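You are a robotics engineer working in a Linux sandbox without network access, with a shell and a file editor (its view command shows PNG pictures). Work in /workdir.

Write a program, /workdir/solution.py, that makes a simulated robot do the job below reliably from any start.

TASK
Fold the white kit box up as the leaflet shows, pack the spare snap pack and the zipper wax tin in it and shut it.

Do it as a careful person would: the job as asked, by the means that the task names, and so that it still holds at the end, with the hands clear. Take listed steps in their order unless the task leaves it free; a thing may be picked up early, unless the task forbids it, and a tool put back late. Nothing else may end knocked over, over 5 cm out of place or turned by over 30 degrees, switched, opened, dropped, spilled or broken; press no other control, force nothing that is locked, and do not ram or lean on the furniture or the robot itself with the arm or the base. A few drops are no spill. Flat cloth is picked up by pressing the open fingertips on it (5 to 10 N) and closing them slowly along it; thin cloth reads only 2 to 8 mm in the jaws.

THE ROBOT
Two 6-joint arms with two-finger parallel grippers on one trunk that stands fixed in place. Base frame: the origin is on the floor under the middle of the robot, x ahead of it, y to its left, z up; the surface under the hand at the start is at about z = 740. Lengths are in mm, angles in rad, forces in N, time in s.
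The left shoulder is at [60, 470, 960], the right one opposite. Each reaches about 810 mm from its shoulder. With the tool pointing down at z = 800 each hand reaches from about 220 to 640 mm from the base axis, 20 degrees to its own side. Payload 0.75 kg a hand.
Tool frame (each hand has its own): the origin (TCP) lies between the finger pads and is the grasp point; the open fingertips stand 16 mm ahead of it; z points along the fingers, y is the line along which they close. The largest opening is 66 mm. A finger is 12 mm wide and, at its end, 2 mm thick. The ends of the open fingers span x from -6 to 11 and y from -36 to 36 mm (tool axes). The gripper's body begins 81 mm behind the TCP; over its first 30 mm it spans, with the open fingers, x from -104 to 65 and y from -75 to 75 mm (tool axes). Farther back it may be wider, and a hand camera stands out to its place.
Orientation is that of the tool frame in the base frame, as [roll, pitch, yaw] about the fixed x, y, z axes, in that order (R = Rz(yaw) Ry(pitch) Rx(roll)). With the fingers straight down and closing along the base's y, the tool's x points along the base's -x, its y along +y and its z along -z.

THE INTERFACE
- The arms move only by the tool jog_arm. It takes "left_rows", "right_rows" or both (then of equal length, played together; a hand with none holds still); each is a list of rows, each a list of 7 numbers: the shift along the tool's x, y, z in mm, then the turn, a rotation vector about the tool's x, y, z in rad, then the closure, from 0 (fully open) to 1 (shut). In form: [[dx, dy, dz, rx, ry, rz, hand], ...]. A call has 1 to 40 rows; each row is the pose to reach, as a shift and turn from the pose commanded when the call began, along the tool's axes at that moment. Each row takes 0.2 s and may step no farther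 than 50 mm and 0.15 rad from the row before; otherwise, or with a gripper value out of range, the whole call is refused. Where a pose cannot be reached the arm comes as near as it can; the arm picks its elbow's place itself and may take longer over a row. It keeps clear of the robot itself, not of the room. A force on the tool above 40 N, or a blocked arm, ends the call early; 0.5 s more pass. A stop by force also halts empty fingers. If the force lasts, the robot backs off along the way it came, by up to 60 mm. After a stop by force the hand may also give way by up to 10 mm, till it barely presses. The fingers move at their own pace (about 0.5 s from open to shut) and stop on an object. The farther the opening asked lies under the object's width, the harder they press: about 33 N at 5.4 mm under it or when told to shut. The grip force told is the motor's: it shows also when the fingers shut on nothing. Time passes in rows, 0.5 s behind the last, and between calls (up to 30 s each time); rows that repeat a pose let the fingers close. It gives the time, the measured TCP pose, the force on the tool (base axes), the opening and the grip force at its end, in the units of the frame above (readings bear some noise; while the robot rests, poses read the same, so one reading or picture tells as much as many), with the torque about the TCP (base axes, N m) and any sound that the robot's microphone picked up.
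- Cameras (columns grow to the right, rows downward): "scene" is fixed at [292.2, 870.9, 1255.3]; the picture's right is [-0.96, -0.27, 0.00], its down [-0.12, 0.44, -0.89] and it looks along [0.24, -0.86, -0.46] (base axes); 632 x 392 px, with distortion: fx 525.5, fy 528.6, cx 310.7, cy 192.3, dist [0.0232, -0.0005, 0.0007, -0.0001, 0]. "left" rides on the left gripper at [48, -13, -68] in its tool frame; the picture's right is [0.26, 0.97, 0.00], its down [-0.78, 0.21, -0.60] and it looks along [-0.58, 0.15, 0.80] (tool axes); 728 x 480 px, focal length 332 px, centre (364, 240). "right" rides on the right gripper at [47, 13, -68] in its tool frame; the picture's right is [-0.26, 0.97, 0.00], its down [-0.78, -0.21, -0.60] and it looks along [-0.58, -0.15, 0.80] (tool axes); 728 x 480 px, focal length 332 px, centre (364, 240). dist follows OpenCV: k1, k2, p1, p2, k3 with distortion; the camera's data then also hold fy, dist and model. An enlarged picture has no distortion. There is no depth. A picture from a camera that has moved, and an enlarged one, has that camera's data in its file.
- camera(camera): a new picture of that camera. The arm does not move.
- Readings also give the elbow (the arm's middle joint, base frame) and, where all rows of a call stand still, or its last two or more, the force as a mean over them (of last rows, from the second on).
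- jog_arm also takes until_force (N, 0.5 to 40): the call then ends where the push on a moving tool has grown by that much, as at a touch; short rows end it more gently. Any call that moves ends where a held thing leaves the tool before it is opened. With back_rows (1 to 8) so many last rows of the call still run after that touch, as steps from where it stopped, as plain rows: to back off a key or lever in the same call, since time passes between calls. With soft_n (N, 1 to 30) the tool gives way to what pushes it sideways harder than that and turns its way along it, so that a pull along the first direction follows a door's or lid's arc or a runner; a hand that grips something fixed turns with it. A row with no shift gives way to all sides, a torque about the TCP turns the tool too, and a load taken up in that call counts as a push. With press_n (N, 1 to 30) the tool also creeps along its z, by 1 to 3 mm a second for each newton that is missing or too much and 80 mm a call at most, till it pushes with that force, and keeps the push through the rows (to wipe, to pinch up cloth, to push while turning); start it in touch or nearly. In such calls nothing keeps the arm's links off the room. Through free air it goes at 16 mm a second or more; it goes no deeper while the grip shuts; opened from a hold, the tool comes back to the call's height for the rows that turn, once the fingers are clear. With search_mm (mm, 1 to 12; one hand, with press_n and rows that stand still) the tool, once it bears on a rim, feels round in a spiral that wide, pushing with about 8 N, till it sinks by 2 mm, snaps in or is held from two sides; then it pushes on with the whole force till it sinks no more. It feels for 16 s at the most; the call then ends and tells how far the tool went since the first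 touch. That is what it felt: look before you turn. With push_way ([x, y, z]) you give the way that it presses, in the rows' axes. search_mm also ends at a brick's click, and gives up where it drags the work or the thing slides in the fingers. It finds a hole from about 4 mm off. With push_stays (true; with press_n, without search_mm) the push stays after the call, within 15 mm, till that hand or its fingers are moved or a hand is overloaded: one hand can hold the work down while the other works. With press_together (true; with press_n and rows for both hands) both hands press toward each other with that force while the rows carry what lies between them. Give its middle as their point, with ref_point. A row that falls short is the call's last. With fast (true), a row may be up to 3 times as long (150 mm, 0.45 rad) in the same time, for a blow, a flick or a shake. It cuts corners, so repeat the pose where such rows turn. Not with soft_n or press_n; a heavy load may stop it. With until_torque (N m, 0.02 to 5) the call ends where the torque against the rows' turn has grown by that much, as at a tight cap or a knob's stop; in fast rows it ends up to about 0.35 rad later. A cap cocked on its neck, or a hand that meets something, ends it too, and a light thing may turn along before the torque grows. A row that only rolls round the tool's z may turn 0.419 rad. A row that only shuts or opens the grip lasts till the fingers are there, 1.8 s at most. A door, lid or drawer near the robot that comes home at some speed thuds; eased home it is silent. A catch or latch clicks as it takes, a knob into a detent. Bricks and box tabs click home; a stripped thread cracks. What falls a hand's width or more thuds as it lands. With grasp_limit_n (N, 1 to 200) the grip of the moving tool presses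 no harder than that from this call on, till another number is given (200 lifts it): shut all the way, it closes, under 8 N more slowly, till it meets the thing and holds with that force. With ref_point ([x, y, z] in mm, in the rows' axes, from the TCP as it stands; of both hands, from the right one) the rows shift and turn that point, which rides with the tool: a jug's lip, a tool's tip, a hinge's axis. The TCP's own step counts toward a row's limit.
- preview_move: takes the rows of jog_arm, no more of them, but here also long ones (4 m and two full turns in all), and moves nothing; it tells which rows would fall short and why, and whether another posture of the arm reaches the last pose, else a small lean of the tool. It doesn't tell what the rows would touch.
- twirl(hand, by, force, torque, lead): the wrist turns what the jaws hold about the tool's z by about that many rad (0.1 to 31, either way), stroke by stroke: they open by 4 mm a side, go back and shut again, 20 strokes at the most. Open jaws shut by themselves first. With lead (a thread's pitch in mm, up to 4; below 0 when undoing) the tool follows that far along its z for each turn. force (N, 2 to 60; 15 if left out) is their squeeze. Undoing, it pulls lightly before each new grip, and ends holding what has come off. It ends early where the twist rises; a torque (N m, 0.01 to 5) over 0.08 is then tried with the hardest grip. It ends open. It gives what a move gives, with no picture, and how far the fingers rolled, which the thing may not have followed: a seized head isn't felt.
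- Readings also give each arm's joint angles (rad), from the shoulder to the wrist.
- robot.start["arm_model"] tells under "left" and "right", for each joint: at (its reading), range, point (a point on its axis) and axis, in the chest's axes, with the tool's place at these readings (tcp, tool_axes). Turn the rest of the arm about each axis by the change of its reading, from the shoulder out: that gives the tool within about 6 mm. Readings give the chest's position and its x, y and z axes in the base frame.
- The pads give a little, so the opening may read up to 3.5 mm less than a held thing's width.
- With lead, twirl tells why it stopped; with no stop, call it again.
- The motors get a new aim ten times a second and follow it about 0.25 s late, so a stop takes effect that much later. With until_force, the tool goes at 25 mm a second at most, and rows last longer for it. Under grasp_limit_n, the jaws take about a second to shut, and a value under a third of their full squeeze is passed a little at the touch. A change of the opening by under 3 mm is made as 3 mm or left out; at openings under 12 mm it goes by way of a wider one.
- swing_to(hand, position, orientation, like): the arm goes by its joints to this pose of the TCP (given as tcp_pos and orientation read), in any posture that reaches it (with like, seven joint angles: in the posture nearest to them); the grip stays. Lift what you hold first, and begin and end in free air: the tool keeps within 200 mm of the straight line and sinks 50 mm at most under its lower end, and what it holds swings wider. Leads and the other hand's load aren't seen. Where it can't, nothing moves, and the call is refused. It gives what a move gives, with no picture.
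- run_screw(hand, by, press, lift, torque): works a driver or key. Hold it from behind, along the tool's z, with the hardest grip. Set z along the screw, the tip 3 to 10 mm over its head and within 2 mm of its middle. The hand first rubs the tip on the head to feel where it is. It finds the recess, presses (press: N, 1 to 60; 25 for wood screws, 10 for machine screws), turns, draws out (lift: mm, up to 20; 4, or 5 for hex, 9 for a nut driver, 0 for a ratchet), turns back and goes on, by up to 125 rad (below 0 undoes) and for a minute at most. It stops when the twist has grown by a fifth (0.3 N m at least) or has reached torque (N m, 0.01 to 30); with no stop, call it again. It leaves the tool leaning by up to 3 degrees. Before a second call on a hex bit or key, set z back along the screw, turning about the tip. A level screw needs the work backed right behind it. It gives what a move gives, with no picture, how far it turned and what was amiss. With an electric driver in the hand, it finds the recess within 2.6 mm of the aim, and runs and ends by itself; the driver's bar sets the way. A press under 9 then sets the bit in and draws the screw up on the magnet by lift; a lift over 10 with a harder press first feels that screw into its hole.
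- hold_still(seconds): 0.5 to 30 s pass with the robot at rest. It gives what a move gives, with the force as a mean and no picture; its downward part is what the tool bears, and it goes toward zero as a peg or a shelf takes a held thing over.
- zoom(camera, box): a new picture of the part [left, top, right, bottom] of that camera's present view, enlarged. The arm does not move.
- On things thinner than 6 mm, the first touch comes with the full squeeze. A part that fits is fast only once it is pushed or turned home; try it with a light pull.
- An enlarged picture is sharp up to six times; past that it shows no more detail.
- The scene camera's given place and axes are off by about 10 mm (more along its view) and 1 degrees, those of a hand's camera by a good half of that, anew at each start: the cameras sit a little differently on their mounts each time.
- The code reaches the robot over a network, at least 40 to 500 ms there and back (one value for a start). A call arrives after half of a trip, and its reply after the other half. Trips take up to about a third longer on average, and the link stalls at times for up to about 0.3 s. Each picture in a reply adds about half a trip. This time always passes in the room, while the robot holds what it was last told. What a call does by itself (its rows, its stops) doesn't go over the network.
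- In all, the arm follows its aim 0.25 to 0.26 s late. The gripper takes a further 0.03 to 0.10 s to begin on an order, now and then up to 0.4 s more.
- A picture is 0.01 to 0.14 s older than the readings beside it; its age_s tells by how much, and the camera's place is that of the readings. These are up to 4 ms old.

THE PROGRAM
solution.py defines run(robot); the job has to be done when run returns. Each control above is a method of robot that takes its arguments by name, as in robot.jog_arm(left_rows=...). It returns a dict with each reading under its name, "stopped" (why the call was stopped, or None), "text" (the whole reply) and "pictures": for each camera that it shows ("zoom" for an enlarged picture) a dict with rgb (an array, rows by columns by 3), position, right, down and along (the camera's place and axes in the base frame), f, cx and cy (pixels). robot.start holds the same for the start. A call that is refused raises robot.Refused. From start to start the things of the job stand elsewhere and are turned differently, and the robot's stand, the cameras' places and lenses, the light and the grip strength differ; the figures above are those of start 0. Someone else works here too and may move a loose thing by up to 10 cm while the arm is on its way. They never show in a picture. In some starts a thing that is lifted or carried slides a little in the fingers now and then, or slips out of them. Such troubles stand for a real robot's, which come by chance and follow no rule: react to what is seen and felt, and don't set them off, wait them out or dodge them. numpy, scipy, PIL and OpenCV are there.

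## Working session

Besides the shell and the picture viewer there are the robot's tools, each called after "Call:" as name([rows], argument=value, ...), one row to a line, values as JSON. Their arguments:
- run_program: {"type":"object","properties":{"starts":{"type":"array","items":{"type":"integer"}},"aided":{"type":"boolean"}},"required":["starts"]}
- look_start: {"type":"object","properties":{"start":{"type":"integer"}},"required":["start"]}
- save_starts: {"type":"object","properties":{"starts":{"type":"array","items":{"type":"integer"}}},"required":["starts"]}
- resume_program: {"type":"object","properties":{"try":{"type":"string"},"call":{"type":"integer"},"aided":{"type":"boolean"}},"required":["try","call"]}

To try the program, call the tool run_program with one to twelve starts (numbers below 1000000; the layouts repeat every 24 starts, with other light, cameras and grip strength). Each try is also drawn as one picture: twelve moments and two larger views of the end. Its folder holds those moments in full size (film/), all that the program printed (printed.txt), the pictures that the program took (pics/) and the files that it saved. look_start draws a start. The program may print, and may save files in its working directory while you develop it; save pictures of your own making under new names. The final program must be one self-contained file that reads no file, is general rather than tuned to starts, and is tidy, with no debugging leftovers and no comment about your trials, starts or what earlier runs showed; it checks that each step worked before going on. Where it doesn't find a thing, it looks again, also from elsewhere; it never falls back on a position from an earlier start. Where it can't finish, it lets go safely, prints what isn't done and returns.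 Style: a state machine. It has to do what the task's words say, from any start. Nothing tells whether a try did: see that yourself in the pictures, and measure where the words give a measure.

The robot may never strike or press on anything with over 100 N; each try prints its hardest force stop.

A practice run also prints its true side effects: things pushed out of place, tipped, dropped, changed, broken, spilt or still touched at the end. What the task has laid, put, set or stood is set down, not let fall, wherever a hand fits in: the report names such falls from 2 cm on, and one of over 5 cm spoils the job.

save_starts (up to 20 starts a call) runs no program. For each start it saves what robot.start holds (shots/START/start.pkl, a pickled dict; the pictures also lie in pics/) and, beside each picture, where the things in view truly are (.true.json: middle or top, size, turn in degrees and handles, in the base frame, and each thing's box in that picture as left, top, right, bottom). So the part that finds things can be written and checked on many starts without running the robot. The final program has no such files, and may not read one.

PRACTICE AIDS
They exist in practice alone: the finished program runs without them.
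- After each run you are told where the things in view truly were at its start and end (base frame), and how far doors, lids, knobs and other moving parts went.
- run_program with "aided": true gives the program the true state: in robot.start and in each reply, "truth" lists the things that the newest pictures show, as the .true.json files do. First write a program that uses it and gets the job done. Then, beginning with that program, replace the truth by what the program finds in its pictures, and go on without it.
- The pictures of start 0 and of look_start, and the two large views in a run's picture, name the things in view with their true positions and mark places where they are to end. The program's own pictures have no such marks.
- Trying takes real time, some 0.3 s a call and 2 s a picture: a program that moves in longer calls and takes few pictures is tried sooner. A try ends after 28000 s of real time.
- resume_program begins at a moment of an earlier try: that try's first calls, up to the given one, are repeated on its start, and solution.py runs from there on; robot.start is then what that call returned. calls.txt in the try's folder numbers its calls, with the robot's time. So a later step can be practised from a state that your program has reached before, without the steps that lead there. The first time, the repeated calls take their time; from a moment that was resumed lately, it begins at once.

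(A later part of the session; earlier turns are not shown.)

```bash
cd /workdir && grep -n -B12 -A12 "In state\|stopped\|Stopped" runs/066_start2004/log.txt | cut -c1-230 | head -120; for s in 35 40 42 47 1003 3005 4006 5015; do echo $s; grep "In state\|#-- .* [2-9] call\|  ~\|  !" runs/066_start$s/log.txt | cut -c1-170; done
```

```text
25-look #110 t=195 s-=89 e--=-24 e-+=-24 est:  fit 0.86 moved [-2.   1.   0.2] tilt 0 true-est [3. 6. 2.]
26-    items [12. 11.] [12.  8.]
27-#carry [311.2  50. ] -91
28-    confirm 444 0.78 [ 0.9 -0.5  0.1]
29-look #126 t=215 s-=88 e--=-24 e-+=-24 est:  fit 0.87 moved [2.2 0.8 0.1] tilt 0 true-est [2.2 5.7 1.2]
30-    items [12. 11.] [12.  8.]
31-#carry [311.2  50. ] -91
32-    confirm 447 0.77 [ 0.6 -0.3  0.1]
33-look #143 t=236 s-=89 e--=-24 e-+=-24 est:  fit 0.86 moved [2.2 0.6 0.1] tilt 0 true-est [2.6 6.4 1.9]
34-    items [12. 11.] [12.  8.]
35-  holder left [-46.  -5.] pitch 58
36-    confirm 522 0.78 [ 1.1 -0.2  0.1]
37:  ! 155 ['stopped in row 9 (left hand): the force on the tool passed its limit at 40 N (the readings are from after the stop); the commanded pose is now the measured one']
38:In state sides: a finger was stopped.
39-#-- getting on in state sides 1 call 155
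40-look #163 t=274 s-=88 e--=-24 e-+=-24 s+=17 est: s+=17 e+-=2 e++=1 fit 0.87 moved [ 7.9 20.8  8.6] tilt 0 true-est [1.7 6.6 1.3]
41-    items [12. 11.] [15.  6.]
42-#== state sides call 163
43-#-- folding ('side', 1) 2 call 163
44-#carry [311.2  50. ] -91
45-    confirm 520 0.74 [0.4 0.2 0.1]
46-look #180 t=304 s-=89 e--=-24 e-+=-24 s+=17 est:  fit 0.88 moved [1.6 0.9 0.2] tilt 0 true-est [2.9 6.4 1.9]
47-    items [12. 11.] [16.  6.]
48-  holder left [-46.  -5.] pitch 58
49-    confirm 535 0.82 [0.9 0.6 0.1]
50-    probe s-=89 e--=-24 e-+=-24 s+=149 e+-=-38 e++=-38 tilt 0 true-est [0.9 7.4 1.9] gap 66.0 F [ -4.3 -12.8   7.6] err [ 2.5 -1.   2.2]
35
  ! 286 ['heard: click, click']
  ~ 459 spare snap pack [554.0, -211.0, 749.0] -> [555.0, -212.0, 821.0] tilt 1
  ~ 460 spare snap pack [555.0, -212.0, 821.0] -> [362.0, -73.0, 819.0] tilt 0
  ~ 463 spare snap pack [360.0, -72.0, 823.0] -> [362.0, -73.0, 764.0] tilt 0
  ~ 486 zipper wax tin [381.0, -224.0, 749.0] -> [383.0, -224.0, 822.0] tilt 0
  ~ 487 zipper wax tin [383.0, -224.0, 822.0] -> [422.0, -49.0, 821.0] tilt 0
  ~ 490 zipper wax tin [426.0, -47.0, 822.0] -> [427.0, -49.0, 761.0] tilt 0
40
#-- folding ('side', 1) 2 call 141
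  ! 335 ['heard: click, click']
  ~ 505 spare snap pack [529.0, -242.0, 749.0] -> [530.0, -243.0, 821.0] tilt 0
  ~ 506 spare snap pack [530.0, -243.0, 821.0] -> [358.0, -69.0, 823.0] tilt 1
  ~ 510 spare snap pack [357.0, -71.0, 821.0] -> [360.0, -71.0, 763.0] tilt 1
  ~ 533 zipper wax tin [436.0, -320.0, 749.0] -> [435.0, -320.0, 817.0] tilt 0
  ~ 534 zipper wax tin [435.0, -320.0, 817.0] -> [422.0, -50.0, 817.0] tilt 0
  ~ 537 zipper wax tin [423.0, -46.0, 819.0] -> [424.0, -47.0, 758.0] tilt 1
42
  ! 289 ['heard: click, click']
#-- folding back 2 call 451
  ~ 489 zipper wax tin [527.0, -213.0, 749.0] -> [527.0, -215.0, 818.0] tilt 0
  ~ 490 zipper wax tin [527.0, -215.0, 818.0] -> [410.0, -90.0, 819.0] tilt 1
  ~ 492 zipper wax tin [410.0, -90.0, 819.0] -> [409.0, -91.0, 757.0] tilt 0
  ~ 512 spare snap pack [661.0, -192.0, 749.0] -> [522.0, -258.0, 749.0] tilt 0
  ~ 531 spare snap pack [520.0, -259.0, 749.0] -> [520.0, -257.0, 817.0] tilt 1
  ~ 534 spare snap pack [521.0, -259.0, 820.0] -> [471.0, -59.0, 818.0] tilt 1
  ~ 537 spare snap pack [474.0, -60.0, 823.0] -> [475.0, -62.0, 760.0] tilt 1
47
  ! 330 ['heard: click, click']
  ~ 499 spare snap pack [547.0, -240.0, 749.0] -> [546.0, -237.0, 822.0] tilt 0
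  ~ 501 spare snap pack [548.0, -240.0, 822.0] -> [421.0, -53.0, 821.0] tilt 0
  ~ 503 spare snap pack [421.0, -53.0, 821.0] -> [418.0, -53.0, 760.0] tilt 0
  ~ 524 zipper wax tin [397.0, -220.0, 749.0] -> [398.0, -220.0, 819.0] tilt 1
  ~ 525 zipper wax tin [398.0, -220.0, 819.0] -> [355.0, -79.0, 822.0] tilt 0
  ~ 527 zipper wax tin [355.0, -78.0, 822.0] -> [351.0, -76.0, 762.0] tilt 1
1003
  ! 291 ['heard: click, click']
  ~ 462 spare snap pack [342.0, -257.0, 749.0] -> [344.0, -255.0, 821.0] tilt 0
  ~ 463 spare snap pack [344.0, -255.0, 821.0] -> [360.0, -77.0, 820.0] tilt 0
  ~ 465 spare snap pack [360.0, -77.0, 820.0] -> [360.0, -77.0, 761.0] tilt 1
  ~ 484 zipper wax tin [449.0, -260.0, 749.0] -> [449.0, -258.0, 820.0] tilt 0
  ~ 486 zipper wax tin [450.0, -263.0, 822.0] -> [425.0, -53.0, 820.0] tilt 0
  ~ 489 zipper wax tin [426.0, -50.0, 822.0] -> [427.0, -52.0, 762.0] tilt 0
3005
  ! 296 ['heard: click, click']
  ~ 476 spare snap pack [489.0, -235.0, 749.0] -> [488.0, -235.0, 820.0] tilt 1
  ~ 477 spare snap pack [488.0, -235.0, 820.0] -> [363.0, -73.0, 819.0] tilt 0
  ~ 479 spare snap pack [363.0, -73.0, 819.0] -> [364.0, -72.0, 759.0] tilt 0
  ~ 504 zipper wax tin [332.0, -231.0, 749.0] -> [332.0, -230.0, 821.0] tilt 0
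  ~ 505 zipper wax tin [332.0, -230.0, 821.0] -> [427.0, -47.0, 819.0] tilt 0
  ~ 508 zipper wax tin [432.0, -44.0, 821.0] -> [428.0, -47.0, 759.0] tilt 0
4006
  ! 301 ['heard: click, click']
  ~ 472 spare snap pack [547.0, -221.0, 749.0] -> [549.0, -223.0, 819.0] tilt 1
  ~ 475 spare snap pack [547.0, -223.0, 820.0] -> [361.0, -73.0, 819.0] tilt 0
  ~ 477 spare snap pack [361.0, -73.0, 819.0] -> [361.0, -77.0, 756.0] tilt 1
  ~ 500 zipper wax tin [456.0, -292.0, 749.0] -> [457.0, -291.0, 820.0] tilt 1
  ~ 501 zipper wax tin [457.0, -291.0, 820.0] -> [425.0, -49.0, 815.0] tilt 0
  ~ 505 zipper wax tin [430.0, -49.0, 821.0] -> [427.0, -52.0, 758.0] tilt 1
5015
  ! 64 ['right hand out of reach, approached as far as the arm can: row 1 (row 1: the arm would meet the other arm; short by 4.0 mm and 0.0 rad)']
  ! 65 ['left hand out of reach, approached as far as the arm can: row 4 (row 4: the arm would meet the other arm; short by 18.0 mm and 0.07 rad)']
  ! 76 ['right hand out of reach, approached as far as the arm can: row 1 (row 1: the arm would meet the other arm; short by 35.0 mm and 0.035 rad)']
  ! 78 ['right hand out of reach, approached as far as the arm can: row 1 (row 1: the arm would meet the other arm; short by 21.0 mm and 0.122 rad)']
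  ! 79 ['right hand out of reach, approached as far as the arm can: row 1 (row 1: the arm would meet the other arm; short by 8.0 mm and 0.122 rad)']
  ! 80 ['right hand out of reach, approached as far as the arm can: row 1 (row 1: the arm would meet the other arm; short by 8.0 mm and 0.122 rad)']
  ! 81 ['right hand out of reach, approached as far as the arm can: row 1 (row 1: the arm would meet the other arm; short by 2.0 mm and 0.052 rad)']
  ! 83 ['left hand out of reach, approached as far as the arm can: row 1 (row 1: the arm would meet the other arm; short by 31.0 mm and 0.105 rad)']
  ! 84 ['left hand out of reach, approached as far as the arm can: row 1 (row 1: the arm would meet the other arm; short by 20.0 mm and 0.087 rad)']
  ! 85 ['left hand out of reach, approached as far as the arm can: row 1 (row 1: the arm would meet the other arm; short by 12.0 mm and 0.122 rad)']
  ! 86 ['left hand out of reach, approached as far as the arm can: row 1 (row 1: the arm would meet the other arm; short by 12.0 mm and 0.122 rad)']
  ! 87 ['left hand out of reach, approached as far as the arm can: row 1 (row 1: the arm would meet the other arm; short by 5.0 mm and 0.052 rad)']
  ! 89 ['left hand out of reach, approached as far as the arm can: row 2 (row 2: the arm would meet the other arm; short by 17.0 mm and 0.14 rad)']
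  ! 90 ['left hand out of reach, approached as far as the arm can: row 1 (row 1: the arm would meet the other arm; short by 9.0 mm and 0.0 rad)']
  ! 93 ['left hand out of reach, approached as far as the arm can: row 1 (row 1: the arm would meet the other arm; short by 10.0 mm and 0.14 rad)']
  ! 96 ['right hand out of reach, approached as far as the arm can: row 6 (row 6: the arm is stretched; short by 6.0 mm and 0.017 rad)']
  ! 99 ['right hand out of reach, approached as far as the arm can: row 1 (row 1: the arm is stretched; short by 24.0 mm and 0.122 rad)']
#-- folding ('side', -1) 2 call 104
  ! 330 ['heard: click, click']
  ~ 502 spare snap pack [548.0, -240.0, 749.0] -> [547.0, -239.0, 822.0] tilt 0
  ~ 503 spare snap pack [547.0, -239.0, 822.0] -> [419.0, -57.0, 820.0] tilt 1
  ~ 506 spare snap pack [418.0, -54.0, 821.0] -> [421.0, -56.0, 762.0] tilt 0
  ~ 527 zipper wax tin [397.0, -218.0, 749.0] -> [399.0, -218.0, 820.0] tilt 1
  ~ 528 zipper wax tin [399.0, -218.0, 820.0] -> [353.0, -82.0, 820.0] tilt 0
  ~ 530 zipper wax tin [352.0, -81.0, 820.0] -> [352.0, -77.0, 760.0] tilt 1
```

```bash
cd /workdir && sed -n '1,/state front/p' runs/066_start46/log.txt | grep -v "confirm\|items" | cut -c1-200; echo; sed -n '1,/state ears/p' runs/066_start5015/log.txt | grep -v "confirm\|items\|out of reach" | cut -c1-200; echo; head -45 runs/066_start2004/log.txt | grep -v "confirm\|items" | cut -c1-200
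```

```text
#-- finding the box 1 call 0
misfits [0.1 1.8 2.1 4.1 1.2 2.2 1.5 1.6 2.7 1.2 2.1] room 0.3 257 352
look #39 t=90  est:  fit 0.93 moved [0.1 0.1 0. ] tilt 0 true-est [ 3.5  0.5 -0.1]
#== state sides call 39
#-- folding ('side', -1) 1 call 39
#slide [308.7  50. ] -90
look #52 t=115  est:  fit 0.07 moved [0. 0. 0.] tilt 0 true-est [ 26.3 -66.   31.2]
look #57 t=115  est:  fit 0.91 moved [ 0.8 -0.1 -0. ] tilt 0 true-est [ 2.9  0.1 -0.3]
#slide [308.7  50. ] -90
look #72 t=141  est:  fit 0.85 moved [  7.1 -23.1   8.2] tilt 0 true-est [ 3.3  1.4 -0.3]
  holder right [ 16. -12.] pitch 50
    probe s-=150 e--=-41 e-+=-41 tilt 0 true-est [ 3.3 -3.6 -1.3] gap 66.0 F [-6.2 11.7  8.9] err [0.6 1.2 0.3]
look #97 t=189 s-=88 e--=-20 e-+=-19 est: s-=87 e--=-17 e-+=-19 fit 0.87 moved [-1.  -4.1 -0.7] tilt 0 true-est [ 4.3  0.5 -0.6]
#== state sides call 97
#-- folding ('side', 1) 1 call 97
#carry [308.7  50. ] -90
look #114 t=219 s-=88 e--=-20 e-+=-19 est:  fit 0.86 moved [ 0.3 -1.2  0.2] tilt 0 true-est [ 3.8  1.  -0.5]
  holder left [-45.  -5.] pitch 58
    probe s-=87 e--=-20 e-+=-19 s+=144 e+-=-21 e++=-20 tilt 0 true-est [17.8 20.  14.5] gap 66.0 F [ -5.2 -12.9   9.8] err [ 0.6 -1.9  1.3]
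look #140 t=275 s-=87 e--=-20 e-+=-19 s+=84 e+-=-7 e++=-7 est: s+=84 e+-=-8 e++=-8 fit 0.59 moved [ 9.2 15.3 15.2] tilt 0 true-est [3.7 1.7 0.3]
#== state sides call 140
#== state ears call 140
#-- folding ('ear', -1, 1) 1 call 140
  holder right [ 95. 198.] pitch 50
look #167 t=335 s-=84 e--=-19 e-+=92 s+=84 e+-=-7 e++=-7 est: s-=84 e-+=93 fit 0.80 moved [ 0.6  3.9 -2.4] tilt 0 true-est [ 4.1  0.8 -0.3]
#== state ears call 167
#-- folding ('ear', -1, -1) 1 call 167
#carry [318.6  40. ] -98
look #184 t=364 s-=84 e--=-19 e-+=92 s+=84 e+-=-7 e++=-7 est:  fit 0.85 moved [-4.2  0.9 -0.2] tilt 0 true-est [ 4.3  0.6 -0.2]
  holder right [ 53. 155.] pitch 85
look #211 t=415 s-=85 e--=94 e-+=92 s+=84 e+-=-7 e++=-7 est: s-=85 e--=94 fit 0.84 moved [ 0.3  0.3 -0.7] tilt 0 true-est [ 4.   0.2 -0.5]
#== state ears call 211
#-- folding ('ear', 1, 1) 1 call 211
  holder left [-102.  196.] pitch 85
look #237 t=475 s-=85 e--=94 e-+=92 s+=84 e+-=-7 e++=94 est: s+=84 e++=95 fit 0.85 moved [ 0.2 -3.   1. ] tilt 0 true-est [ 3.8  0.2 -0.5]
#== state ears call 237
#-- folding ('ear', 1, -1) 1 call 237
  holder left [-55. 156.] pitch 85
look #263 t=531 s-=85 e--=94 e-+=92 s+=81 e+-=82 e++=94 est: s+=81 e+-=82 fit 0.88 moved [-0.5  0.   0.2] tilt 0 true-est [ 3.3  1.2 -0.7]
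#== state ears call 263
#== state front call 263

#-- finding the box 1 call 0
misfits [0.2 0.9 1.6 1.8 1.1 1.9 1.5 0.4 1.2 1.3 1.1] room 0.5 264 373
look #37 t=82  est:  fit 0.94 moved [-0.1 -0.3  0. ] tilt 0 true-est [-1.9 -4.8 -0.4]
#== state sides call 37
#-- folding ('side', -1) 1 call 37
#slide [315.8  50. ] -89
look #52 t=105  est:  fit 0.93 moved [33.8 -0.4  8.8] tilt 0 true-est [-3.8 -5.  -1. ]
#slide [315.8  50. ] -89
look #69 t=129  est:  fit 0.18 moved [0. 0. 0.] tilt 0 true-est [ 19.3 -25.9  17. ]
look #74 t=129  est:  fit 0.95 moved [-0.4 -0.1 -0. ] tilt 0 true-est [-3.7 -4.1 -0.7]
  holder right [21. -9.] pitch 50
    probe  tilt 0 true-est [-3.7 -4.1 -0.7] gap 66.0 F [ 6.3 -5.  -1.5] err [146.5  13.8  52.2]
look #104 t=172  est: s-=-0 e--=1 e-+=1 fit 0.97 moved [ 0.4 -0.1  0. ] tilt 0 true-est [-4.1 -3.9 -0.8]
#== state sides call 104
#-- folding ('side', -1) 2 call 104
  holder right [21. -9.] pitch 50
    probe s-=151 e--=-45 e-+=-45 tilt 0 true-est [-3.1 -7.9 -0.8] gap 66.0 F [-5.8 10.3  7.9] err [ 2.4 -0.2  2. ]
look #127 t=228 s-=88 e--=-22 e-+=-22 est: s-=89 e--=-20 e-+=-22 fit 0.93 moved [ 0.  -4.7 -0.5] tilt 0 true-est [-3.2 -4.2 -0.2]
#== state sides call 127
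#-- folding ('side', 1) 1 call 127
#carry [315.8  50. ] -89
look #144 t=256 s-=88 e--=-22 e-+=-22 est:  fit 0.94 moved [ 1.8  0.4 -0.2] tilt 0 true-est [-3.  -3.2 -0.5]
  holder left [-19.  35.] pitch 66
    probe s-=88 e--=-22 e-+=-22 s+=149 e+-=-36 e++=-36 tilt 0 true-est [3.  4.8 3.5] gap 66.0 F [ -7.6 -15.7  10.6] err [ 0.5 -2.6 -0.9]
look #169 t=307 s-=88 e--=-22 e-+=-22 s+=87 e+-=-16 e++=-16 est: s+=86 e+-=-16 e++=-16 fit 0.90 moved [6.3 7.2 3.9] tilt 0 true-est [-3.3 -3.4 -0.5]
#== state sides call 169
#== state ears call 169

#-- finding the box 1 call 0
misfits [0.2 2.9 1.2 1.9 1.2 2.6 1.7 3.  1.3 0.7 1.2] room -1.5 258 362
look #35 t=62  est:  fit 0.98 moved [ 0.1 -0.2  0. ] tilt 0 true-est [3.8 8.2 1.2]
#== state sides call 35
#-- folding ('side', -1) 1 call 35
#slide [311.2  50. ] -91
look #50 t=89  est:  fit 0.09 moved [0. 0. 0.] tilt 0 true-est [ 39.9 -66.   37. ]
look #55 t=89  est:  fit 0.91 moved [ 0.3 -1.   0.1] tilt 0 true-est [3.9 7.7 1.5]
  holder right [22. -9.] pitch 58
    probe s-=152 e--=-48 e-+=-48 tilt 0 true-est [5.9 1.7 1.5] gap 66.0 F [-7.7 10.4  9. ] err [-1.8 -0.6  2.4]
look #80 t=143 s-=89 e--=-24 e-+=-24 est: s-=89 e--=-22 e-+=-23 fit 0.81 moved [-0.5 -4.  -0.4] tilt 0 true-est [5.4 5.6 1.9]
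#== state sides call 80
#-- folding ('side', 1) 1 call 80
#carry [311.2  50. ] -91
look #95 t=174 s-=89 e--=-24 e-+=-24 est:  fit 0.87 moved [1.1 0.5 0.2] tilt 0 true-est [1.8 5.7 1.9]
#carry [311.2  50. ] -91
look #110 t=195 s-=89 e--=-24 e-+=-24 est:  fit 0.86 moved [-2.   1.   0.2] tilt 0 true-est [3. 6. 2.]
#carry [311.2  50. ] -91
look #126 t=215 s-=88 e--=-24 e-+=-24 est:  fit 0.87 moved [2.2 0.8 0.1] tilt 0 true-est [2.2 5.7 1.2]
#carry [311.2  50. ] -91
look #143 t=236 s-=89 e--=-24 e-+=-24 est:  fit 0.86 moved [2.2 0.6 0.1] tilt 0 true-est [2.6 6.4 1.9]
  holder left [-46.  -5.] pitch 58
  ! 155 ['stopped in row 9 (left hand): the force on the tool passed its limit at 40 N (the readings are from after the stop); the commanded pose is now the measured one']
In state sides: a finger was stopped.
#-- getting on in state sides 1 call 155
look #163 t=274 s-=88 e--=-24 e-+=-24 s+=17 est: s+=17 e+-=2 e++=1 fit 0.87 moved [ 7.9 20.8  8.6] tilt 0 true-est [1.7 6.6 1.3]
#== state sides call 163
#-- folding ('side', 1) 2 call 163
#carry [311.2  50. ] -91
```

```bash
cd /workdir && cat src/calib.py src/sight.py
```

```text
from sight import *
# ---8<---
# ---------------------------------------------------------------- calibration

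JOINT_DOUBT = np.array([0.018, 0.018, 0.022, 0.04, 0.04, 0.04])
MOUNT_DOUBT = np.array([6, 6, 6, 0.006, 0.006, 0.006])
SCENE_DOUBT = np.array([12, 12, 12, 0.018, 0.018, 0.018])
PLACE_DOUBT = np.array([300, 300, 60])


def whitener(information, extra):
    weak = np.diag([1e-4] * 3 + [1.0] * 3)
    return np.linalg.cholesky(np.linalg.inv(np.linalg.inv(information[:6, :6] + weak) + extra)).T


class Calibration:
    """Finds the joints' offsets and the cameras' true places from views of the flat blank and of the fingers."""

    def __init__(self, scene):
        self.scene = scene.told
        self.doubt = np.concatenate([JOINT_DOUBT, MOUNT_DOUBT] * 2 + [SCENE_DOUBT])
        self.errors = np.zeros(30)
        self.fits, self.fingers = [], {}

    def offsets(self, hand, errors=None):
        """The errors of a hand's joint readings and of its camera's mount."""
        errors = self.errors if errors is None else errors
        return errors[:24].reshape(2, 2, 6)[HANDS.index(hand)]

    def eye(self, view, errors=None):
        errors = self.errors if errors is None else errors
        if view.camera == "scene":
            return nudged(self.scene, errors[24:30]) @ inv(self.scene) @ view.told
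        joint, mount = self.offsets(view.camera, errors)
        return forward(view.camera, view.tool + joint) @ nudged(MOUNT[view.camera], mount)

    def solve(self, box):
        """Uses the fits, which all show the blank lying near the given place, and gives its true place."""
        views = [fit.views[0] for fit in self.fits]
        weights = [whitener(fit.information, spread(view.eye[:3, 3] - fit.box.T[:3, 3], 0.8, 0.003)
                            * (0.02 if view.camera == "scene" else 1)) for fit, view in zip(self.fits, views)]
        fingers = [(hand, T, whitener(information, spread(np.zeros(3), 0.5, 0.02)))
                   for hand, (T, information) in self.fingers.items()]
        guess = np.r_[box.T[:2, 3], box.yaw]

        def misfit(x):
            errors, T = x[:30] * self.doubt, Box.at(*(guess + x[30:] * PLACE_DOUBT)).T
            parts = [x]
            for fit, view, W in zip(self.fits, views, weights):
                parts.append(W @ offset(view.eye @ inv(self.eye(view, errors)) @ T, fit.box.T))
            for hand, seen, W in fingers:
                parts.append(W @ offset(MOUNT[hand] @ inv(nudged(MOUNT[hand], self.offsets(hand, errors)[1])), seen))
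            return np.concatenate(parts)
        x = least_squares(misfit, np.r_[self.errors / self.doubt, np.zeros(3)], method="lm").x
        result = least_squares(misfit, x, loss="soft_l1", f_scale=2, max_nfev=6)
        self.errors = result.x[:30] * self.doubt
        self.misfits = np.linalg.norm(result.fun[33:].reshape(-1, 6), axis=1)
        return Box.at(*(guess + result.x[30:] * PLACE_DOUBT))
from motion import *
from card import *
from scipy.ndimage import map_coordinates
from scipy.optimize import least_squares
# ---8<---
# ---------------------------------------------------------------- pictures

MOUNT = {hand: pose(axes([-0.5766, e * 0.1527, 0.8026], x=[e * 0.256, 0.9666, 0]), [47.6, -e * 12.65, -67])
         for hand, e in zip(HANDS, (1, -1))}
FINGER_OUTLINE = np.array([[16.2, 9.2, -14], [8.15, 2, 16], [8.15, 0, 16], [-1.25, -0.2, 16], [-12.4, 3, -14]])


class View:
    """A picture without distortion. told is its camera's pose as the robot gave it, eye the best one known."""

    def __init__(self, picture, camera, tool=None):
        self.camera, self.tool = camera, tool
        self.focus = np.array([picture["f"], picture.get("fy", picture["f"])], float)
        self.centre = np.array([picture["cx"], picture["cy"]], float)
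        self.rgb = np.asarray(picture["rgb"])
        if picture.get("dist") is not None:
            lens = np.array([[self.focus[0], 0, self.centre[0]], [0, self.focus[1], self.centre[1]], [0, 0, 1]])
            self.rgb = cv2.undistort(self.rgb, lens, np.array(picture["dist"], float))
        R = Rotation.from_matrix(np.column_stack([picture["right"], picture["down"], picture["along"]])).as_matrix()
        self.eye = self.told = pose(R, picture["position"])
        self.size = np.array(self.rgb.shape[1::-1])
        self.smooth = cv2.GaussianBlur(self.rgb.astype("f4"), (0, 0), 0.8)
        self.white = np.percentile(self.smooth[..., 2], 92)
        dark = (self.smooth.max(-1) < 0.33 * self.white).astype("u1")
        self.hidden = cv2.dilate(cv2.morphologyEx(dark, cv2.MORPH_OPEN, np.ones((9, 9))), np.ones((9, 9)))
        red, _, blue = self.smooth.transpose(2, 0, 1)
        self.pallor = (blue - 0.6 * red * np.median((blue / (red + 1))[blue >= self.white])) / (0.4 * self.white)
        self.shade = np.where(self.hidden, np.nan, self.pallor)

    def project(self, points):
        q = apply(inv(self.eye), points)
        return np.where(q[..., 2:] > 20, self.centre + self.focus * q[..., :2] / np.maximum(q[..., 2:], 20), -1e4)

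    def holds(self, pixels, margin=3):
        return ((pixels > margin) & (pixels < self.size - 1 - margin)).all(-1)

    def colours(self, points):
        """The colours seen at a grid of points, and which of them lie in the picture."""
        pixels = self.project(points).astype("f4")
        return cv2.remap(self.smooth, pixels[..., 0], pixels[..., 1], cv2.INTER_LINEAR), self.holds(pixels)


def grid(xs, ys, z):
    return lift(np.stack(np.meshgrid(xs, ys, indexing="ij"), -1), z)


def skew(v):
    return np.array([[0, -v[2], v[1]], [v[2], 0, -v[0]], [-v[1], v[0], 0]])


def spread(arm, mm, rad):
    """Covariance of a shift and turn about the origin, for a doubt of mm and rad about the point at arm."""
    carry = np.block([[np.eye(3), skew(arm)], [np.zeros((3, 3)), np.eye(3)]])
    return carry @ np.diag(np.r_[np.ones(3) * mm, np.ones(3) * rad] ** 2) @ carry.T


def nudged(T, step):
    return pose(rot(step[3:6]) @ T[:3, :3], T[:3, 3] + step[:3])


def offset(A, B):
    """The shift and turn that take pose B to pose A."""
    return np.r_[A[:3, 3] - B[:3, 3], rotvec(A[:3, :3] @ B[:3, :3].T)]


def find_edges(view, shade, points, along, outward, reach):
    """Looks across model edges, up to reach pixels, for the steepest fall of shade toward their outside.

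    Gives where one was found, how many pixels off it is, and the pixels that a shift of each point is worth.
    """
    pixels = view.project(points)
    tangent = view.project(points + 0.1 * along) - pixels
    normal = np.column_stack([tangent[:, 1], -tangent[:, 0]]) / (np.linalg.norm(tangent, axis=1)[:, None] + 1e-9)
    normal *= np.sign((normal * (view.project(points + 0.1 * outward) - pixels)).sum(1))[:, None]
    steps = np.arange(-reach - 2, reach + 2.1, 0.5)
    lines = (pixels[:, None] + normal[:, None] * steps[:, None]).transpose(2, 0, 1)[::-1]
    profile = map_coordinates(shade, lines, order=1, cval=np.nan)
    fall, steps = np.nan_to_num(profile[:, :-4] - profile[:, 4:]), steps[2:-2]
    rows = np.arange(len(points))
    best = np.argmax(fall * np.exp(-0.5 * (steps / (0.8 * reach)) ** 2), 1).clip(1, len(steps) - 2)
    for _ in range(2):
        best = (best - 1 + np.argmax([fall[rows, best + k] for k in (-1, 0, 1)], 0)).clip(1, len(steps) - 2)
    before, peak, after = (fall[rows, best + k] for k in (-1, 0, 1))
    off = steps[best] + 0.5 * (0.5 * (before - after) / np.minimum(before - 2 * peak + after, -1e-6)).clip(-1, 1)
    q = apply(inv(view.eye), points)
    depth = np.maximum(q[:, 2:], 20)
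    worth = np.column_stack([normal, -(normal * q[:, :2]).sum(1) / depth[:, 0]]) * view.focus[0] / depth
    seen = view.holds(pixels) & np.isfinite(profile[:, len(steps) // 2 + 2])
    return seen, seen & (peak > 0.11) & (before > 0) & (after > 0), off, worth @ view.eye[:3, :3].T


def robust_step(J, off, reach, prior, gone):
    """The step that best explains the offsets, given the prior information and the way gone so far."""
    step, noise = np.zeros(len(gone)), max(reach, 3) / 2
    for _ in range(8):
        weight = 1 / (1 + ((off - J @ step) / (0.4 * noise)) ** 2) ** 2 / noise ** 2
        information = J.T @ (J * weight[:, None])
        step = np.linalg.solve(information + prior, J.T @ (weight * off) - prior @ gone)
    return step, information


def edge_samples():
    """Points along all edges of the panels, as rows of panel index, u, v, direction and outward normal."""
    rows = []
    outlines = [(k, SIDES[name]) for k, name in enumerate(PANELS)]
    for k, (corners, lengths, along, normal) in outlines + [(0, sides_of(slot)) for slot in SLOTS]:
        for corner, length, t, n in zip(corners, lengths, along, normal):
            rows += [[k, *(corner + t * d), *t, *n] for d in np.arange(2, length - 1.9, 3.5)]
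    return np.array(rows)


SAMPLES = edge_samples()
IN_SLOT = (SAMPLES[:, 0] == 0) & (np.abs(SAMPLES[:, 1:3]) < [66, 63]).all(1)
CUT = ~np.any([within(name, SAMPLES[:, 1:3] + 0.5 * SAMPLES[:, 5:7]) for name in PANELS], 0)


def outline_of(box, eye):
    """Edge points of the box where the eye should see white card end: at the background, or at a brown cut edge."""
    frames = box.frames()
    owner = SAMPLES[:, 0].astype(int)
    T = np.array(list(frames.values()))[owner]
    middle, along, outward = (np.einsum("nij,nj->ni", T[:, :3, :2], SAMPLES[:, k:k + 2]) for k in (1, 3, 5))
    middle += T[:, :3, 3]
    sight = (eye - middle) / np.linalg.norm(eye - middle, axis=1)[:, None]
    front = T[:, :3, 2] * np.sign((sight * T[:, :3, 2]).sum(1))[:, None]
    near, far = middle + HALF_CARD * front, middle - HALF_CARD * front
    index, beyond = first_hit(frames, eye, np.vstack([near - outward, near + 0.6 * outward, near + 2 * outward, far - front]))
    (inside, next_to, outside, behind), beyond = index.reshape(4, -1), beyond.reshape(4, -1)
    brown = CUT & ((sight * outward).sum(1) > 0.45) & (beyond[1] > 0)
    first = (inside == owner) & (IN_SLOT & (box.angles["top"] < 45) | brown | (next_to < 0) & (outside < 0))
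    second = brown & (behind >= 0) & (beyond[3] > 4)
    return (frames, np.r_[owner[first], owner[second]], np.vstack([near[first], far[second]]),
            np.vstack([along[first], along[second]]), np.vstack([outward[first], front[second]]))


def edges_in(view, box, mm):
    """The box's outline in a view, matched to the edges within mm of it. Offsets count in thirds of that reach."""
    frames, owner, points, along, outward = outline_of(box, view.eye[:3, 3])
    reach = max(3, mm * view.focus[0] / np.linalg.norm(box.T[:3, 3] - view.eye[:3, 3]))
    seen, found, off, worth = find_edges(view, view.shade, points, along, outward, reach)
    return frames, owner[seen], points[seen], found[seen], off[seen] * 3 / reach, worth[seen] * 3 / reach


class Fit:
    """Fits the box to the edges in some views.

    doubt is the covariance of its pose, loose that of creases in degrees, and shake that of a camera's aim in rad.
    """

    def __init__(self, views, box, doubt, loose=None, mm=25, shake=1e-5):
        loose, views = loose or {}, [copy.copy(view) for view in views]
        aims = 6 + len(loose)
        prior = np.diag(np.r_[np.zeros(6), [(d * RAD) ** -2 for d in loose.values()], [shake ** -2] * 3 * len(views)])
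        prior[:6, :6] = np.linalg.inv(doubt)
        moved = [[k for k, name in enumerate(PANELS) if name in carried_by(crease)] for crease in loose]
        gone = np.zeros(len(prior))
        for mm in [mm * 0.72 ** k for k in range(12) if mm * 0.72 ** k > 2] + [2, 2]:
            rows, offsets, matched = [], [], []
            for k, view in enumerate(views):
                frames, owner, points, found, off, worth = edges_in(view, box, mm)
                J = np.zeros((len(points), len(prior)))
                J[:, :6] = np.hstack([worth, np.cross(points - box.T[:3, 3], worth)])
                for column, (crease, panels) in enumerate(zip(loose, moved), 6):
                    T, (_, point, axis, _) = frames[crease], PANELS[crease]
                    swing = np.cross(T[:3, :2] @ axis, points - apply(T, lift(point)))
                    J[:, column] = (worth * swing).sum(1) * np.isin(owner, panels)
                J[:, aims + 3 * k:aims + 3 * k + 3] = np.cross(worth, points - view.eye[:3, 3])
                rows.append(J[found])
                offsets.append(off[found])
                matched.append(found & (np.abs(off) < 1.5))
            step, self.information = robust_step(np.vstack(rows), np.concatenate(offsets), 3, prior, gone)
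            gone += step
            box = Box(nudged(box.T, step), box.angles | {c: box.angles[c] + d / RAD for c, d in zip(loose, step[6:])})
            for view, turn in zip(views, step[aims:].reshape(-1, 3)):
                view.eye = nudged(view.eye, np.r_[np.zeros(3), turn])
        self.views, self.box = views, box
        self.count, self.expected = np.concatenate(matched).sum(), sum(map(len, matched))
        self.share = self.count / (self.expected + 1)


def agreement(views, box):
    """The edge points that are seen where the box should have them, less a share of those that are not."""
    score = 0.0
    for view in views:
        _, _, _, found, off, _ = edges_in(view, box, 3)
        score += (1.6 * found * np.exp(-0.5 * (off / 1.5) ** 2) - 0.6).sum()
    return score


def fit_fingers(views, gap):
    """Where a hand's fingers show up in its camera: the tool's pose as seen, and the information on it."""
    view = copy.copy(views[0])
    view.eye = MOUNT[view.camera]
    shade = -np.percentile([v.smooth.mean(-1) / v.white for v in views], 80, axis=0)
    points, along, outward = [], [], []
    for s in (-1, 1):
        corners = (FINGER_OUTLINE + Y * gap / 2) * [1, s, 1]
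        for a, b in zip(corners, corners[1:]):
            for d in np.arange(1, np.linalg.norm(b - a) - 0.9, 1.2):
                points.append(a + unit(b - a) * d)
                along.append(unit(b - a))
                outward.append(unit(points[-1] - (corners[0] + corners[-1] + 2 * corners[2] + corners[3]) / 5))
    points, along, outward = map(np.array, (points, along, outward))
    T, gone, prior = np.eye(4), np.zeros(6), np.linalg.inv(spread(view.eye[:3, 3], 7, 0.007))
    for reach in (70, 55, 40, 28, 18, 12, 8, 5, 3, 3):
        seen, found, off, worth = find_edges(view, shade, apply(T, points), along, outward, reach)
        J = np.hstack([worth, np.cross(apply(T, points) - T[:3, 3], worth)])
        step, information = robust_step(J[found], off[found], reach, prior, gone)
        T, gone = nudged(T, step), gone + step
    return T, information, (found & (np.abs(off) < 2)).mean()


def search_box(view, box, reach, turn):
    """Likely places of the box, up to reach mm and turn degrees from its given one, by its shape as seen on the table."""
    cell, half = 5.0, 80
    xs, ys = (middle + np.arange(-reach - half * cell, reach + half * cell + 1, cell) for middle in box.T[:2, 3])
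    colours, seen = view.colours(grid(xs, ys, TABLE))
    seen &= colours.max(-1) > 0.2 * view.white
    pale = np.log(colours[..., 2] + 10) * 2 - np.log(colours[..., 0] + 10)
    wood = seen & (colours[..., 0] > 1.25 * colours[..., 2])
    pale = np.where(seen, (pale - np.median(pale[wood if wood.any() else seen])).clip(0, 0.9), 0.4).astype("f4")
    eye, found = view.eye[:3, 3], []
    for yaw in box.yaw + np.arange(-turn, turn, 6):
        card = np.zeros((2 * half + 1,) * 2, "u1")
        for name, T in Box.at(*box.T[:2, 3], yaw, box.angles).frames().items():
            corners = apply(T, lift(SIDES[name][0]))
            shadow = eye + (corners - eye) * ((TABLE - eye[2]) / (corners[:, 2:] - eye[2])) - box.T[:3, 3]
            cv2.fillConvexPoly(card, np.round(shadow[:, 1::-1] / cell + half).astype("i4"), 1)
        rim = cv2.dilate(card, np.ones((9, 9))) - card
        border = card - cv2.erode(card, np.ones((9, 9)))
        shape = 0.5 * card / card.sum() + 0.5 * border / border.sum() - rim / rim.sum()
        score = cv2.matchTemplate(pale, shape.astype("f4"), cv2.TM_CCORR)
        i, j = np.unravel_index(score.argmax(), score.shape)
        found.append((score.max(), xs[i + half], ys[j + half], yaw))
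    peaks = [b for a, b, c in zip(found[-1:] + found, found, found[1:] + found) if b[0] >= max(a[0], c[0])]
    return [Box.at(*place, box.angles) for _, *place in sorted(peaks, reverse=True)]


# The angles that each kind of crease can come to rest at.
RANGES = {"side": (0, 110), "ear": (-45, 120), "front": (0, 92), "top": (0, 100), "inner": (0, 105), "wing": (0, 125),
          "flap": (0, 115), "back": (0, 92), "lid": (0, 100)}
ON_TABLE = np.diag([20, 20, 0.3, 0.002, 0.002, 0.1]) ** 2


def kind(name):
    return name if isinstance(name, str) else name[0]


def track(views, guesses, creases):
    """Fits the box near the best of the guesses. The given creases may be at any angle, the others have hardly changed."""
    def fit(box, mm):
        loose = {crease: 1.5 for crease, angle in box.angles.items() if angle and crease not in ("top", "inner")}
        found = Fit(views, box, ON_TABLE, loose | dict.fromkeys(creases, 6), mm, 0.003)
        return agreement(found.views, found.box), found
    score, best = max((fit(box, 20) for box in guesses), key=lambda option: option[0])
    for crease in creases * min(2, len(creases)):
        angles = np.arange(*RANGES[kind(crease)], 3.0)
        others = [best.box.bent({crease: angle}) for angle in angles if abs(angle - best.box.angles[crease]) > 8]
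        rough, other = max(((agreement(best.views, box), box) for box in others), key=lambda option: option[0])
        if rough > score - 15:
            more, found = fit(other, 6)
            if more > score + 20:
                score, best = more, found
    return best


def find_again(views, box):
    """The best fit of a box that is not where it was thought to be."""
    guesses = [guess for view in views for guess in search_box(view, box, 250, 85)[:3]]
    fits = [Fit(views, guess, ON_TABLE * 4, mm=30, shake=0.003) for guess in guesses]
    return max(fits, key=lambda fit: fit.count * fit.share)
```

```bash
cd /workdir && for d in runs/062_start* runs/066_start*; do echo -n "${d#runs/} "; grep -A8 "folding ('side', 1)" $d/log.txt | grep -A3 holder | grep "holder\|look" | sed -e 's/look.*s+=\([0-9]*\) e+-.*est.*moved/s+=\1/; s/tilt.*//' | tr '\n' ' ' | cut -c1-200;  echo; done; for d in runs/062_start* runs/066_start*; do echo -n "${d#runs/} "; grep -B3 "state roll" $d/log.txt | grep look | head -1 | sed 's/.*inner=1//; s/.*front=4. //; s/ est.*//' | tr '\n' ' '; sed -n '/state roll/,/look/p' $d/log.txt | grep "probe\|click" | head -8| sed 's/.*top=\([0-9]*\) inner=\([0-9]*\).*gap \([0-9.]*\).*/\1\/\2(\3)/; s/.*heard.*/CLICK/' | tr '\n' ' '; echo; done
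```

```text
062_start25   holder left [-19.  35.] pitch 66 s+=85 [1.1 4.6 0.5]  

062_start33   holder left [-19.  35.] pitch 66 s+=86 [7.8 5.8 4. ]  

062_start35   holder left [-19.  35.] pitch 66 s+=85 [6.  5.9 4.5]  

062_start36   holder left [-45.  -5.] pitch 58 s+=86 [0. 0. 0.]  

062_start37   holder left [-19.  35.] pitch 75 s+=85 [9.2 8.4 6.4]  

062_start40   holder left [-45.  -5.] pitch 58 s+=86 [1.3 2.9 6.7]  

062_start42   holder left [-19.  36.] pitch 75 s+=87 [ 0.9  6.3 -0.3]  

062_start44   holder left [-19.  36.] pitch 75 s+=86 [12.1  9.8  7.2]  

062_start46   holder left [-45.  -5.] pitch 58   holder left [-19.  35.] pitch 75 s+=89 [-1.4  3.8  0.1]  

062_start47   holder left [-19.  35.] pitch 66 s+=87 [5.4 5.7 3.8]  

066_start1003   holder left [-19.  35.] pitch 75 s+=86 [3.2 5.  0.8]  

066_start2004   holder left [-46.  -5.] pitch 58 s+=87 [-4.6  0.2  1.1]  

066_start3005   holder left [-19.  35.] pitch 66 s+=86 [9.3 9.2 6.3]  

066_start35   holder left [-19.  35.] pitch 66 look #126 t=250 s-=87 e--=-19 e-+=-19 s+=83 est: s+=83 e+-=1 e++=0 fit 0.89 moved [11.  11.5  5.3]  

066_start40   holder left [ 2. 35.] pitch 50 s+=83 [-0.1  4.4 -0.5]    holder left [-19.  35.] pitch 75 s+=87 [ 1.1  4.6 -0.3]  

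066_start4006   holder left [-45.  -5.] pitch 58 s+=89 [ 8.6 12.6 15.4]  

066_start42   holder left [-19.  36.] pitch 75 s+=87 [1.7 3.8 0.5]  

066_start46   holder left [-45.  -5.] pitch 58 s+=84 [ 9.2 15.3 15.2]  

066_start47   holder left [-22. -28.] pitch 66 s+=84 [-2.2 11.7 11.8]  

066_start5015   holder left [-19.  35.] pitch 66 s+=87 [6.3 7.2 3.9]  

062_start25 fit 0.87 moved [-1.7  4.1 -0.1] tilt 0 true-est [-5.  -5.4 -0.5] 78/88(17.3) CLICK 80/101(8.6) 
062_start33 fit 0.85 moved [1.  4.5 0.3] tilt 0 true-est [-1.2  2.9  0.7] 77/90(16.5) CLICK 80/101(8.4) 
062_start35 fit 0.92 moved [-0.7  5.3 -0.2] tilt 0 true-est [-0.6 -1.5 -0.4] 78/89(16.5) CLICK 80/100(8.4) 
062_start36 fit 0.94 moved [-1.6  3.2 -0. ] tilt 0 true-est [3.2 5.3 1.2] 74/95(15.5) CLICK 80/100(8.5) 
062_start37 fit 0.92 moved [-1.   4.8 -0.2] tilt 0 true-est [-4.   2.5  0.1] 88/75(20.4) 69/105(12.6) CLICK 80/101(8.9) 
062_start40 fit 0.84 moved [ 1.7  2.4 -0.6] tilt 0 true-est [ 2.8  1.8 -0.1] 74/96(15.3) CLICK 81/100(8.5) 
062_start42 fit 0.85 moved [0.1 2.9 0.4] tilt 0 true-est [-2.2  1.5  0.9] 72/100(12.1) 78/102(8.6) CLICK 80/100(8.4) 
062_start44 fit 0.85 moved [-0.4  2.5  0.5] tilt 0 true-est [-0.9  1.5  0.7] 86/78(18.3) 70/103(12.6) CLICK 80/101(8.6) 
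062_start46 fit 0.90 moved [ 0.4  3.1 -0.3] tilt 0 true-est [3.4 0.9 0.3] 72/98(14.6) CLICK 80/100(8.5) 
062_start47 fit 0.90 moved [-1.3  5.1 -0. ] tilt 0 true-est [-3.7 -2.3 -0.6] 96/65(20.8) 84/80(18.7) 72/100(14.0) CLICK 80/100(8.6) 
066_start1003 fit 0.87 moved [-0.4  3.5 -0.2] tilt 0 true-est [-1.5 -4.3  0.2] 78/89(17.4) CLICK 80/100(8.5) 
066_start2004 fit 0.93 moved [ 0.3  4.1 -0.4] tilt 0 true-est [3.9 6.2 1.8] 75/94(15.9) CLICK 81/100(8.3) 
066_start3005 fit 0.88 moved [-1.8  5.4 -0.3] tilt 0 true-est [-2.   0.3  0.1] 85/79(19.6) 69/108(10.9) CLICK 80/101(8.7) 
066_start35 fit 0.92 moved [-1.   4.4 -0.3] tilt 0 true-est [-2.1 -1.7 -0.7] 72/99(13.9) CLICK 80/100(8.7) 
066_start40 fit 0.85 moved [-0.6  3.1 -0.9] tilt 0 true-est [2.2 1.1 0.2] 73/98(14.6) CLICK 80/100(8.5) 
066_start4006 fit 0.90 moved [-0.1  2.8 -1.3] tilt 0 true-est [6.4 0.1 0.2] 72/99(14.5) CLICK 80/100(8.6) 
066_start42 fit 0.83 moved [1.  3.  0.7] tilt 0 true-est [-2.4  1.   0.9] 78/89(16.3) 79/101(8.5) 79/102(8.5) CLICK 80/101(8.6) 
066_start46 fit 0.89 moved [-0.7  4.7 -0.2] tilt 0 true-est [ 4.2  0.9 -0.2] 35/113(19.7) 52/123(9.1) 58/121(8.2) 60/120(8.2) 60/120(8.2) 60/119(8.2) 60/119(8.2) 60/119(8.2) 
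066_start47 fit 0.89 moved [-0.7  3.8 -0.3] tilt 0 true-est [-5.  -3.4 -0.5] 92/69(21.5) 82/83(19.0) 69/106(12.2) CLICK 80/101(8.9) 
066_start5015 fit 0.88 moved [-2.   2.5 -0.1] tilt 0 true-est [-2.6 -1.7 -1.1] 77/90(16.6) CLICK 80/100(8.5) 
```

```bash
cd /workdir && cat src/card.py | head -70; sed -n '55,104p' runs/066_start5015/calls.txt | cut -c1-160
```

```text
from base import *
# ---8<---
# ---------------------------------------------------------------- the box

TABLE = 740.0
HALF_CARD = 1.4
SLOTS = [[(a, -62.3), (a, -57.6), (b, -57.6), (b, -62.3)] for a, b in ((29.5, 65.7), (-65.7, -29.5))]


def mirrored(half):
    """Closes an outline given for u >= 0, from the front to the back."""
    return list(half) + [(-u, v) for u, v in reversed(half)]


def blank_panels():
    """The flat blank as name: (parent, point on the crease, axis of the fold, outline).

    u runs across the blank, v from the front wall toward the lid, both from the middle of the floor.
    """
    panels = {
        "floor": (None, None, None, mirrored([(86.5, -66.65), (86.5, 66.65)])),
        "front": ("floor", (0, -66.65), (-1, 0), mirrored([(87.8, -121.65), (87.8, -66.65)])),
        "top": ("front", (0, -121.65), (-1, 0), mirrored([(83.6, -128.35), (83.6, -121.65)])),
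        "inner": ("top", (0, -128.35), (-1, 0), mirrored([(80.3, -180.3), (83.6, -128.35)])),
        "back": ("floor", (0, 66.65), (1, 0), mirrored([(85.1, 66.65), (85.1, 121.65)])),
        "lid": ("back", (0, 121.65), (1, 0), mirrored([(82.6, 121.65), (82.6, 244.9)])),
        "flap": ("lid", (0, 244.9), (1, 0), mirrored([(77, 244.9), (65.7, 290.7)])),
    }
    ear = [(89.4, 63.2), (139.7, 63.2), (139.7, 102), (129.8, 122), (89.4, 122)]
    wing = [(82 + 47.3 * k / 5, 126.5 + 52.5 * (k / 5) ** 2) for k in range(6)] + [(129.2, 219.2), (82, 237.4)]
    for s in (-1, 1):
        def side(points, w=1):
            return [(s * u, w * v) for u, v in points][::s * w]
        panels["side", s] = ("floor", (s * 86.5, 0), (0, -s),
                             side([(86.5, -63.2), (141.5, -63.2), (141.5, 63.2), (86.5, 63.2)]))
        for w in (-1, 1):
            panels["ear", s, w] = (("side", s), (s * 114, w * 63.2), (w, 0), side(ear, w))
        panels["wing", s] = ("lid", (s * 82, 0), (0, -s), side(wing))
        panels["tab", s] = ("inner", None, None, side([(31.8, -183.1), (63.2, -183.1), (65, -180.3), (30, -180.3)]))
    return panels


PANELS = blank_panels()
CREASES = [name for name, panel in PANELS.items() if panel[1]]


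def lift(points, w=0.0):
    points = np.asarray(points, float)
    return np.concatenate([points, np.full(points.shape[:-1] + (1,), w)], -1)


def sides_of(outline):
    """The corners of a convex outline, the length and direction of its sides and their outward normals."""
    corners = np.array(outline, float)
    along = np.roll(corners, -1, 0) - corners
    length = np.linalg.norm(along, axis=1)
    along /= length[:, None]
    return corners, length, along, np.column_stack([along[:, 1], -along[:, 0]])


SIDES = {name: sides_of(panel[3]) for name, panel in PANELS.items()}


def within(name, points, margin=0.0):
    corners, _, _, normal = SIDES[name]
    return (points[..., :2] @ normal.T - (corners * normal).sum(1)).max(-1) < margin


def carried_by(crease):
    return [crease] + [n for name, panel in PANELS.items() if panel[0] == crease for n in carried_by(name)]
55 114.0 s jog_arm
56 114.1 s zoom
57 115.2 s jog_arm
58 116.1 s jog_arm
59 116.8 s jog_arm
60 118.4 s jog_arm
61 124.2 s jog_arm
62 126.0 s jog_arm
63 127.0 s jog_arm
64 128.0 s jog_arm
65 129.4 s jog_arm
66 129.5 s camera
67 129.6 s zoom
68 129.7 s camera
69 129.8 s camera
70 130.4 s camera
71 130.5 s camera
72 134.5 s zoom
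73 134.6 s camera
74 134.7 s camera
75 136.3 s jog_arm
76 137.2 s jog_arm
77 137.2 s zoom
78 138.6 s jog_arm
79 139.4 s jog_arm
80 140.2 s jog_arm
81 141.0 s jog_arm
82 141.7 s jog_arm
83 142.6 s jog_arm
84 143.4 s jog_arm
85 144.2 s jog_arm
86 144.9 s jog_arm
87 145.7 s jog_arm
88 149.2 s jog_arm
89 150.2 s jog_arm
90 151.0 s jog_arm
91 157.5 s hold_still
92 157.6 s camera
93 158.4 s jog_arm
94 160.6 s jog_arm
95 161.4 s jog_arm
96 163.3 s jog_arm
97 164.1 s jog_arm
98 166.5 s jog_arm
99 167.2 s jog_arm
100 171.5 s jog_arm
101 171.6 s camera
102 171.7 s zoom
103 171.8 s camera
104 172.0 s camera
```

```bash
cd /workdir && grep -n "def extra" -A8 src/dev.py; ls runs/066_start5015 runs/066_start5015/film | head -50; grep -h "out of reach" runs/06*/log.txt runs/05[89]*/log.txt | sed 's/.*\[//' | cut -c1-150 | sort | uniq -c | sort -rn | head -30; grep -c "out of reach" runs/06*/log.txt | grep -v ":0"
```

```text
85:def extra(r):
86-    return [l for l in r['text'].split('\n') if not l.startswith(('time_s','left_','right_','chest','stops so far','left joints','right joints'))]
runs/066_start5015:
calls.txt
film
film.png
log.txt
looks.pkl
pics
printed.txt
solution.py
state_104.pkl
state_127.pkl
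state_169.pkl
state_195.pkl
state_221.pkl
state_249.pkl
state_275.pkl
state_314.pkl
state_342.pkl
state_357.pkl
state_37.pkl
state_396.pkl
state_422.pkl
state_464.pkl
state_491.pkl
state_516.pkl
state_541.pkl
state_551.pkl
state_561.pkl

runs/066_start5015/film:
00_0s.png
01_83s.png
02_184s.png
03_307s.png
04_472s.png
05_598s.png
06_755s.png
07_918s.png
08_973s.png
09_1000s.png
10_1041s.png
11_1062s.png
      4 In state pack: the spare snap pack is out of reach.
      2 'right hand out of reach, approached as far as the arm can: row 1 (row 1: the arm would meet the other arm; short by 8.0 mm and 0.122 rad)']
      2 'right hand out of reach, approached as far as the arm can: row 1 (row 1: the arm would meet the other arm; short by 16.0 mm and 0.105 rad)']
      2 'left hand out of reach, approached as far as the arm can: row 1 (row 1: the arm would meet the other arm; short by 31.0 mm and 0.105 rad)']
      2 'left hand out of reach, approached as far as the arm can: row 1 (row 1: the arm would meet the other arm; short by 25.0 mm and 0.122 rad)']
      2 'left hand out of reach, approached as far as the arm can: row 1 (row 1: the arm would meet the other arm; short by 12.0 mm and 0.122 rad)']
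      1 'right hand out of reach, approached as far as the arm can: row 6 (row 6: the arm is stretched; short by 6.0 mm and 0.017 rad)']
      1 'right hand out of reach, approached as far as the arm can: row 2 (row 2: the arm would meet the other arm; short by 33.0 mm and 0.017 rad)']
      1 'right hand out of reach, approached as far as the arm can: row 1 (row 1: the arm would meet the other arm; short by 6.0 mm and 0.052 rad)']
      1 'right hand out of reach, approached as far as the arm can: row 1 (row 1: the arm would meet the other arm; short by 48.0 mm and 0.087 rad)']
      1 'right hand out of reach, approached as far as the arm can: row 1 (row 1: the arm would meet the other arm; short by 4.0 mm and 0.035 rad)']
      1 'right hand out of reach, approached as far as the arm can: row 1 (row 1: the arm would meet the other arm; short by 4.0 mm and 0.0 rad)']
      1 'right hand out of reach, approached as far as the arm can: row 1 (row 1: the arm would meet the other arm; short by 35.0 mm and 0.035 rad)']
      1 'right hand out of reach, approached as far as the arm can: row 1 (row 1: the arm would meet the other arm; short by 21.0 mm and 0.122 rad)']
      1 'right hand out of reach, approached as far as the arm can: row 1 (row 1: the arm would meet the other arm; short by 2.0 mm and 0.052 rad)']
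      1 'right hand out of reach, approached as far as the arm can: row 1 (row 1: the arm would meet the other arm; short by 18.0 mm and 0.105 rad)']
      1 'right hand out of reach, approached as far as the arm can: row 1 (row 1: the arm is stretched; short by 24.0 mm and 0.122 rad)']
      1 'left hand out of reach, approached as far as the arm can: row 4 (row 4: the arm would meet the other arm; short by 18.0 mm and 0.07 rad)']
      1 'left hand out of reach, approached as far as the arm can: row 3 (row 3: the arm would meet the other arm; short by 3.0 mm and 0.017 rad)']
      1 'left hand out of reach, approached as far as the arm can: row 2 (row 2: the arm would meet the other arm; short by 9.0 mm and 0.087 rad)']
      1 'left hand out of reach, approached as far as the arm can: row 2 (row 2: the arm would meet the other arm; short by 17.0 mm and 0.14 rad)']
      1 'left hand out of reach, approached as far as the arm can: row 12 (row 12: the arm would meet the other arm; short by 6.0 mm and 0.052 rad)']
      1 'left hand out of reach, approached as far as the arm can: row 1 (row 1: the arm would meet the other arm; short by 9.0 mm and 0.0 rad)']
      1 'left hand out of reach, approached as far as the arm can: row 1 (row 1: the arm would meet the other arm; short by 5.0 mm and 0.052 rad)']
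      1 'left hand out of reach, approached as far as the arm can: row 1 (row 1: the arm would meet the other arm; short by 4.0 mm and 0.0 rad)']
      1 'left hand out of reach, approached as far as the arm can: row 1 (row 1: the arm would meet the other arm; short by 20.0 mm and 0.087 rad)']
      1 'left hand out of reach, approached as far as the arm can: row 1 (row 1: the arm would meet the other arm; short by 16.0 mm and 0.14 rad)']
      1 'left hand out of reach, approached as far as the arm can: row 1 (row 1: the arm would meet the other arm; short by 11.0 mm and 0.14 rad)']
      1 'left hand out of reach, approached as far as the arm can: row 1 (row 1: the arm would meet the other arm; short by 10.0 mm and 0.14 rad)']
runs/062_start42/log.txt:4
runs/062_start47/log.txt:16
runs/066_start5015/log.txt:17
```

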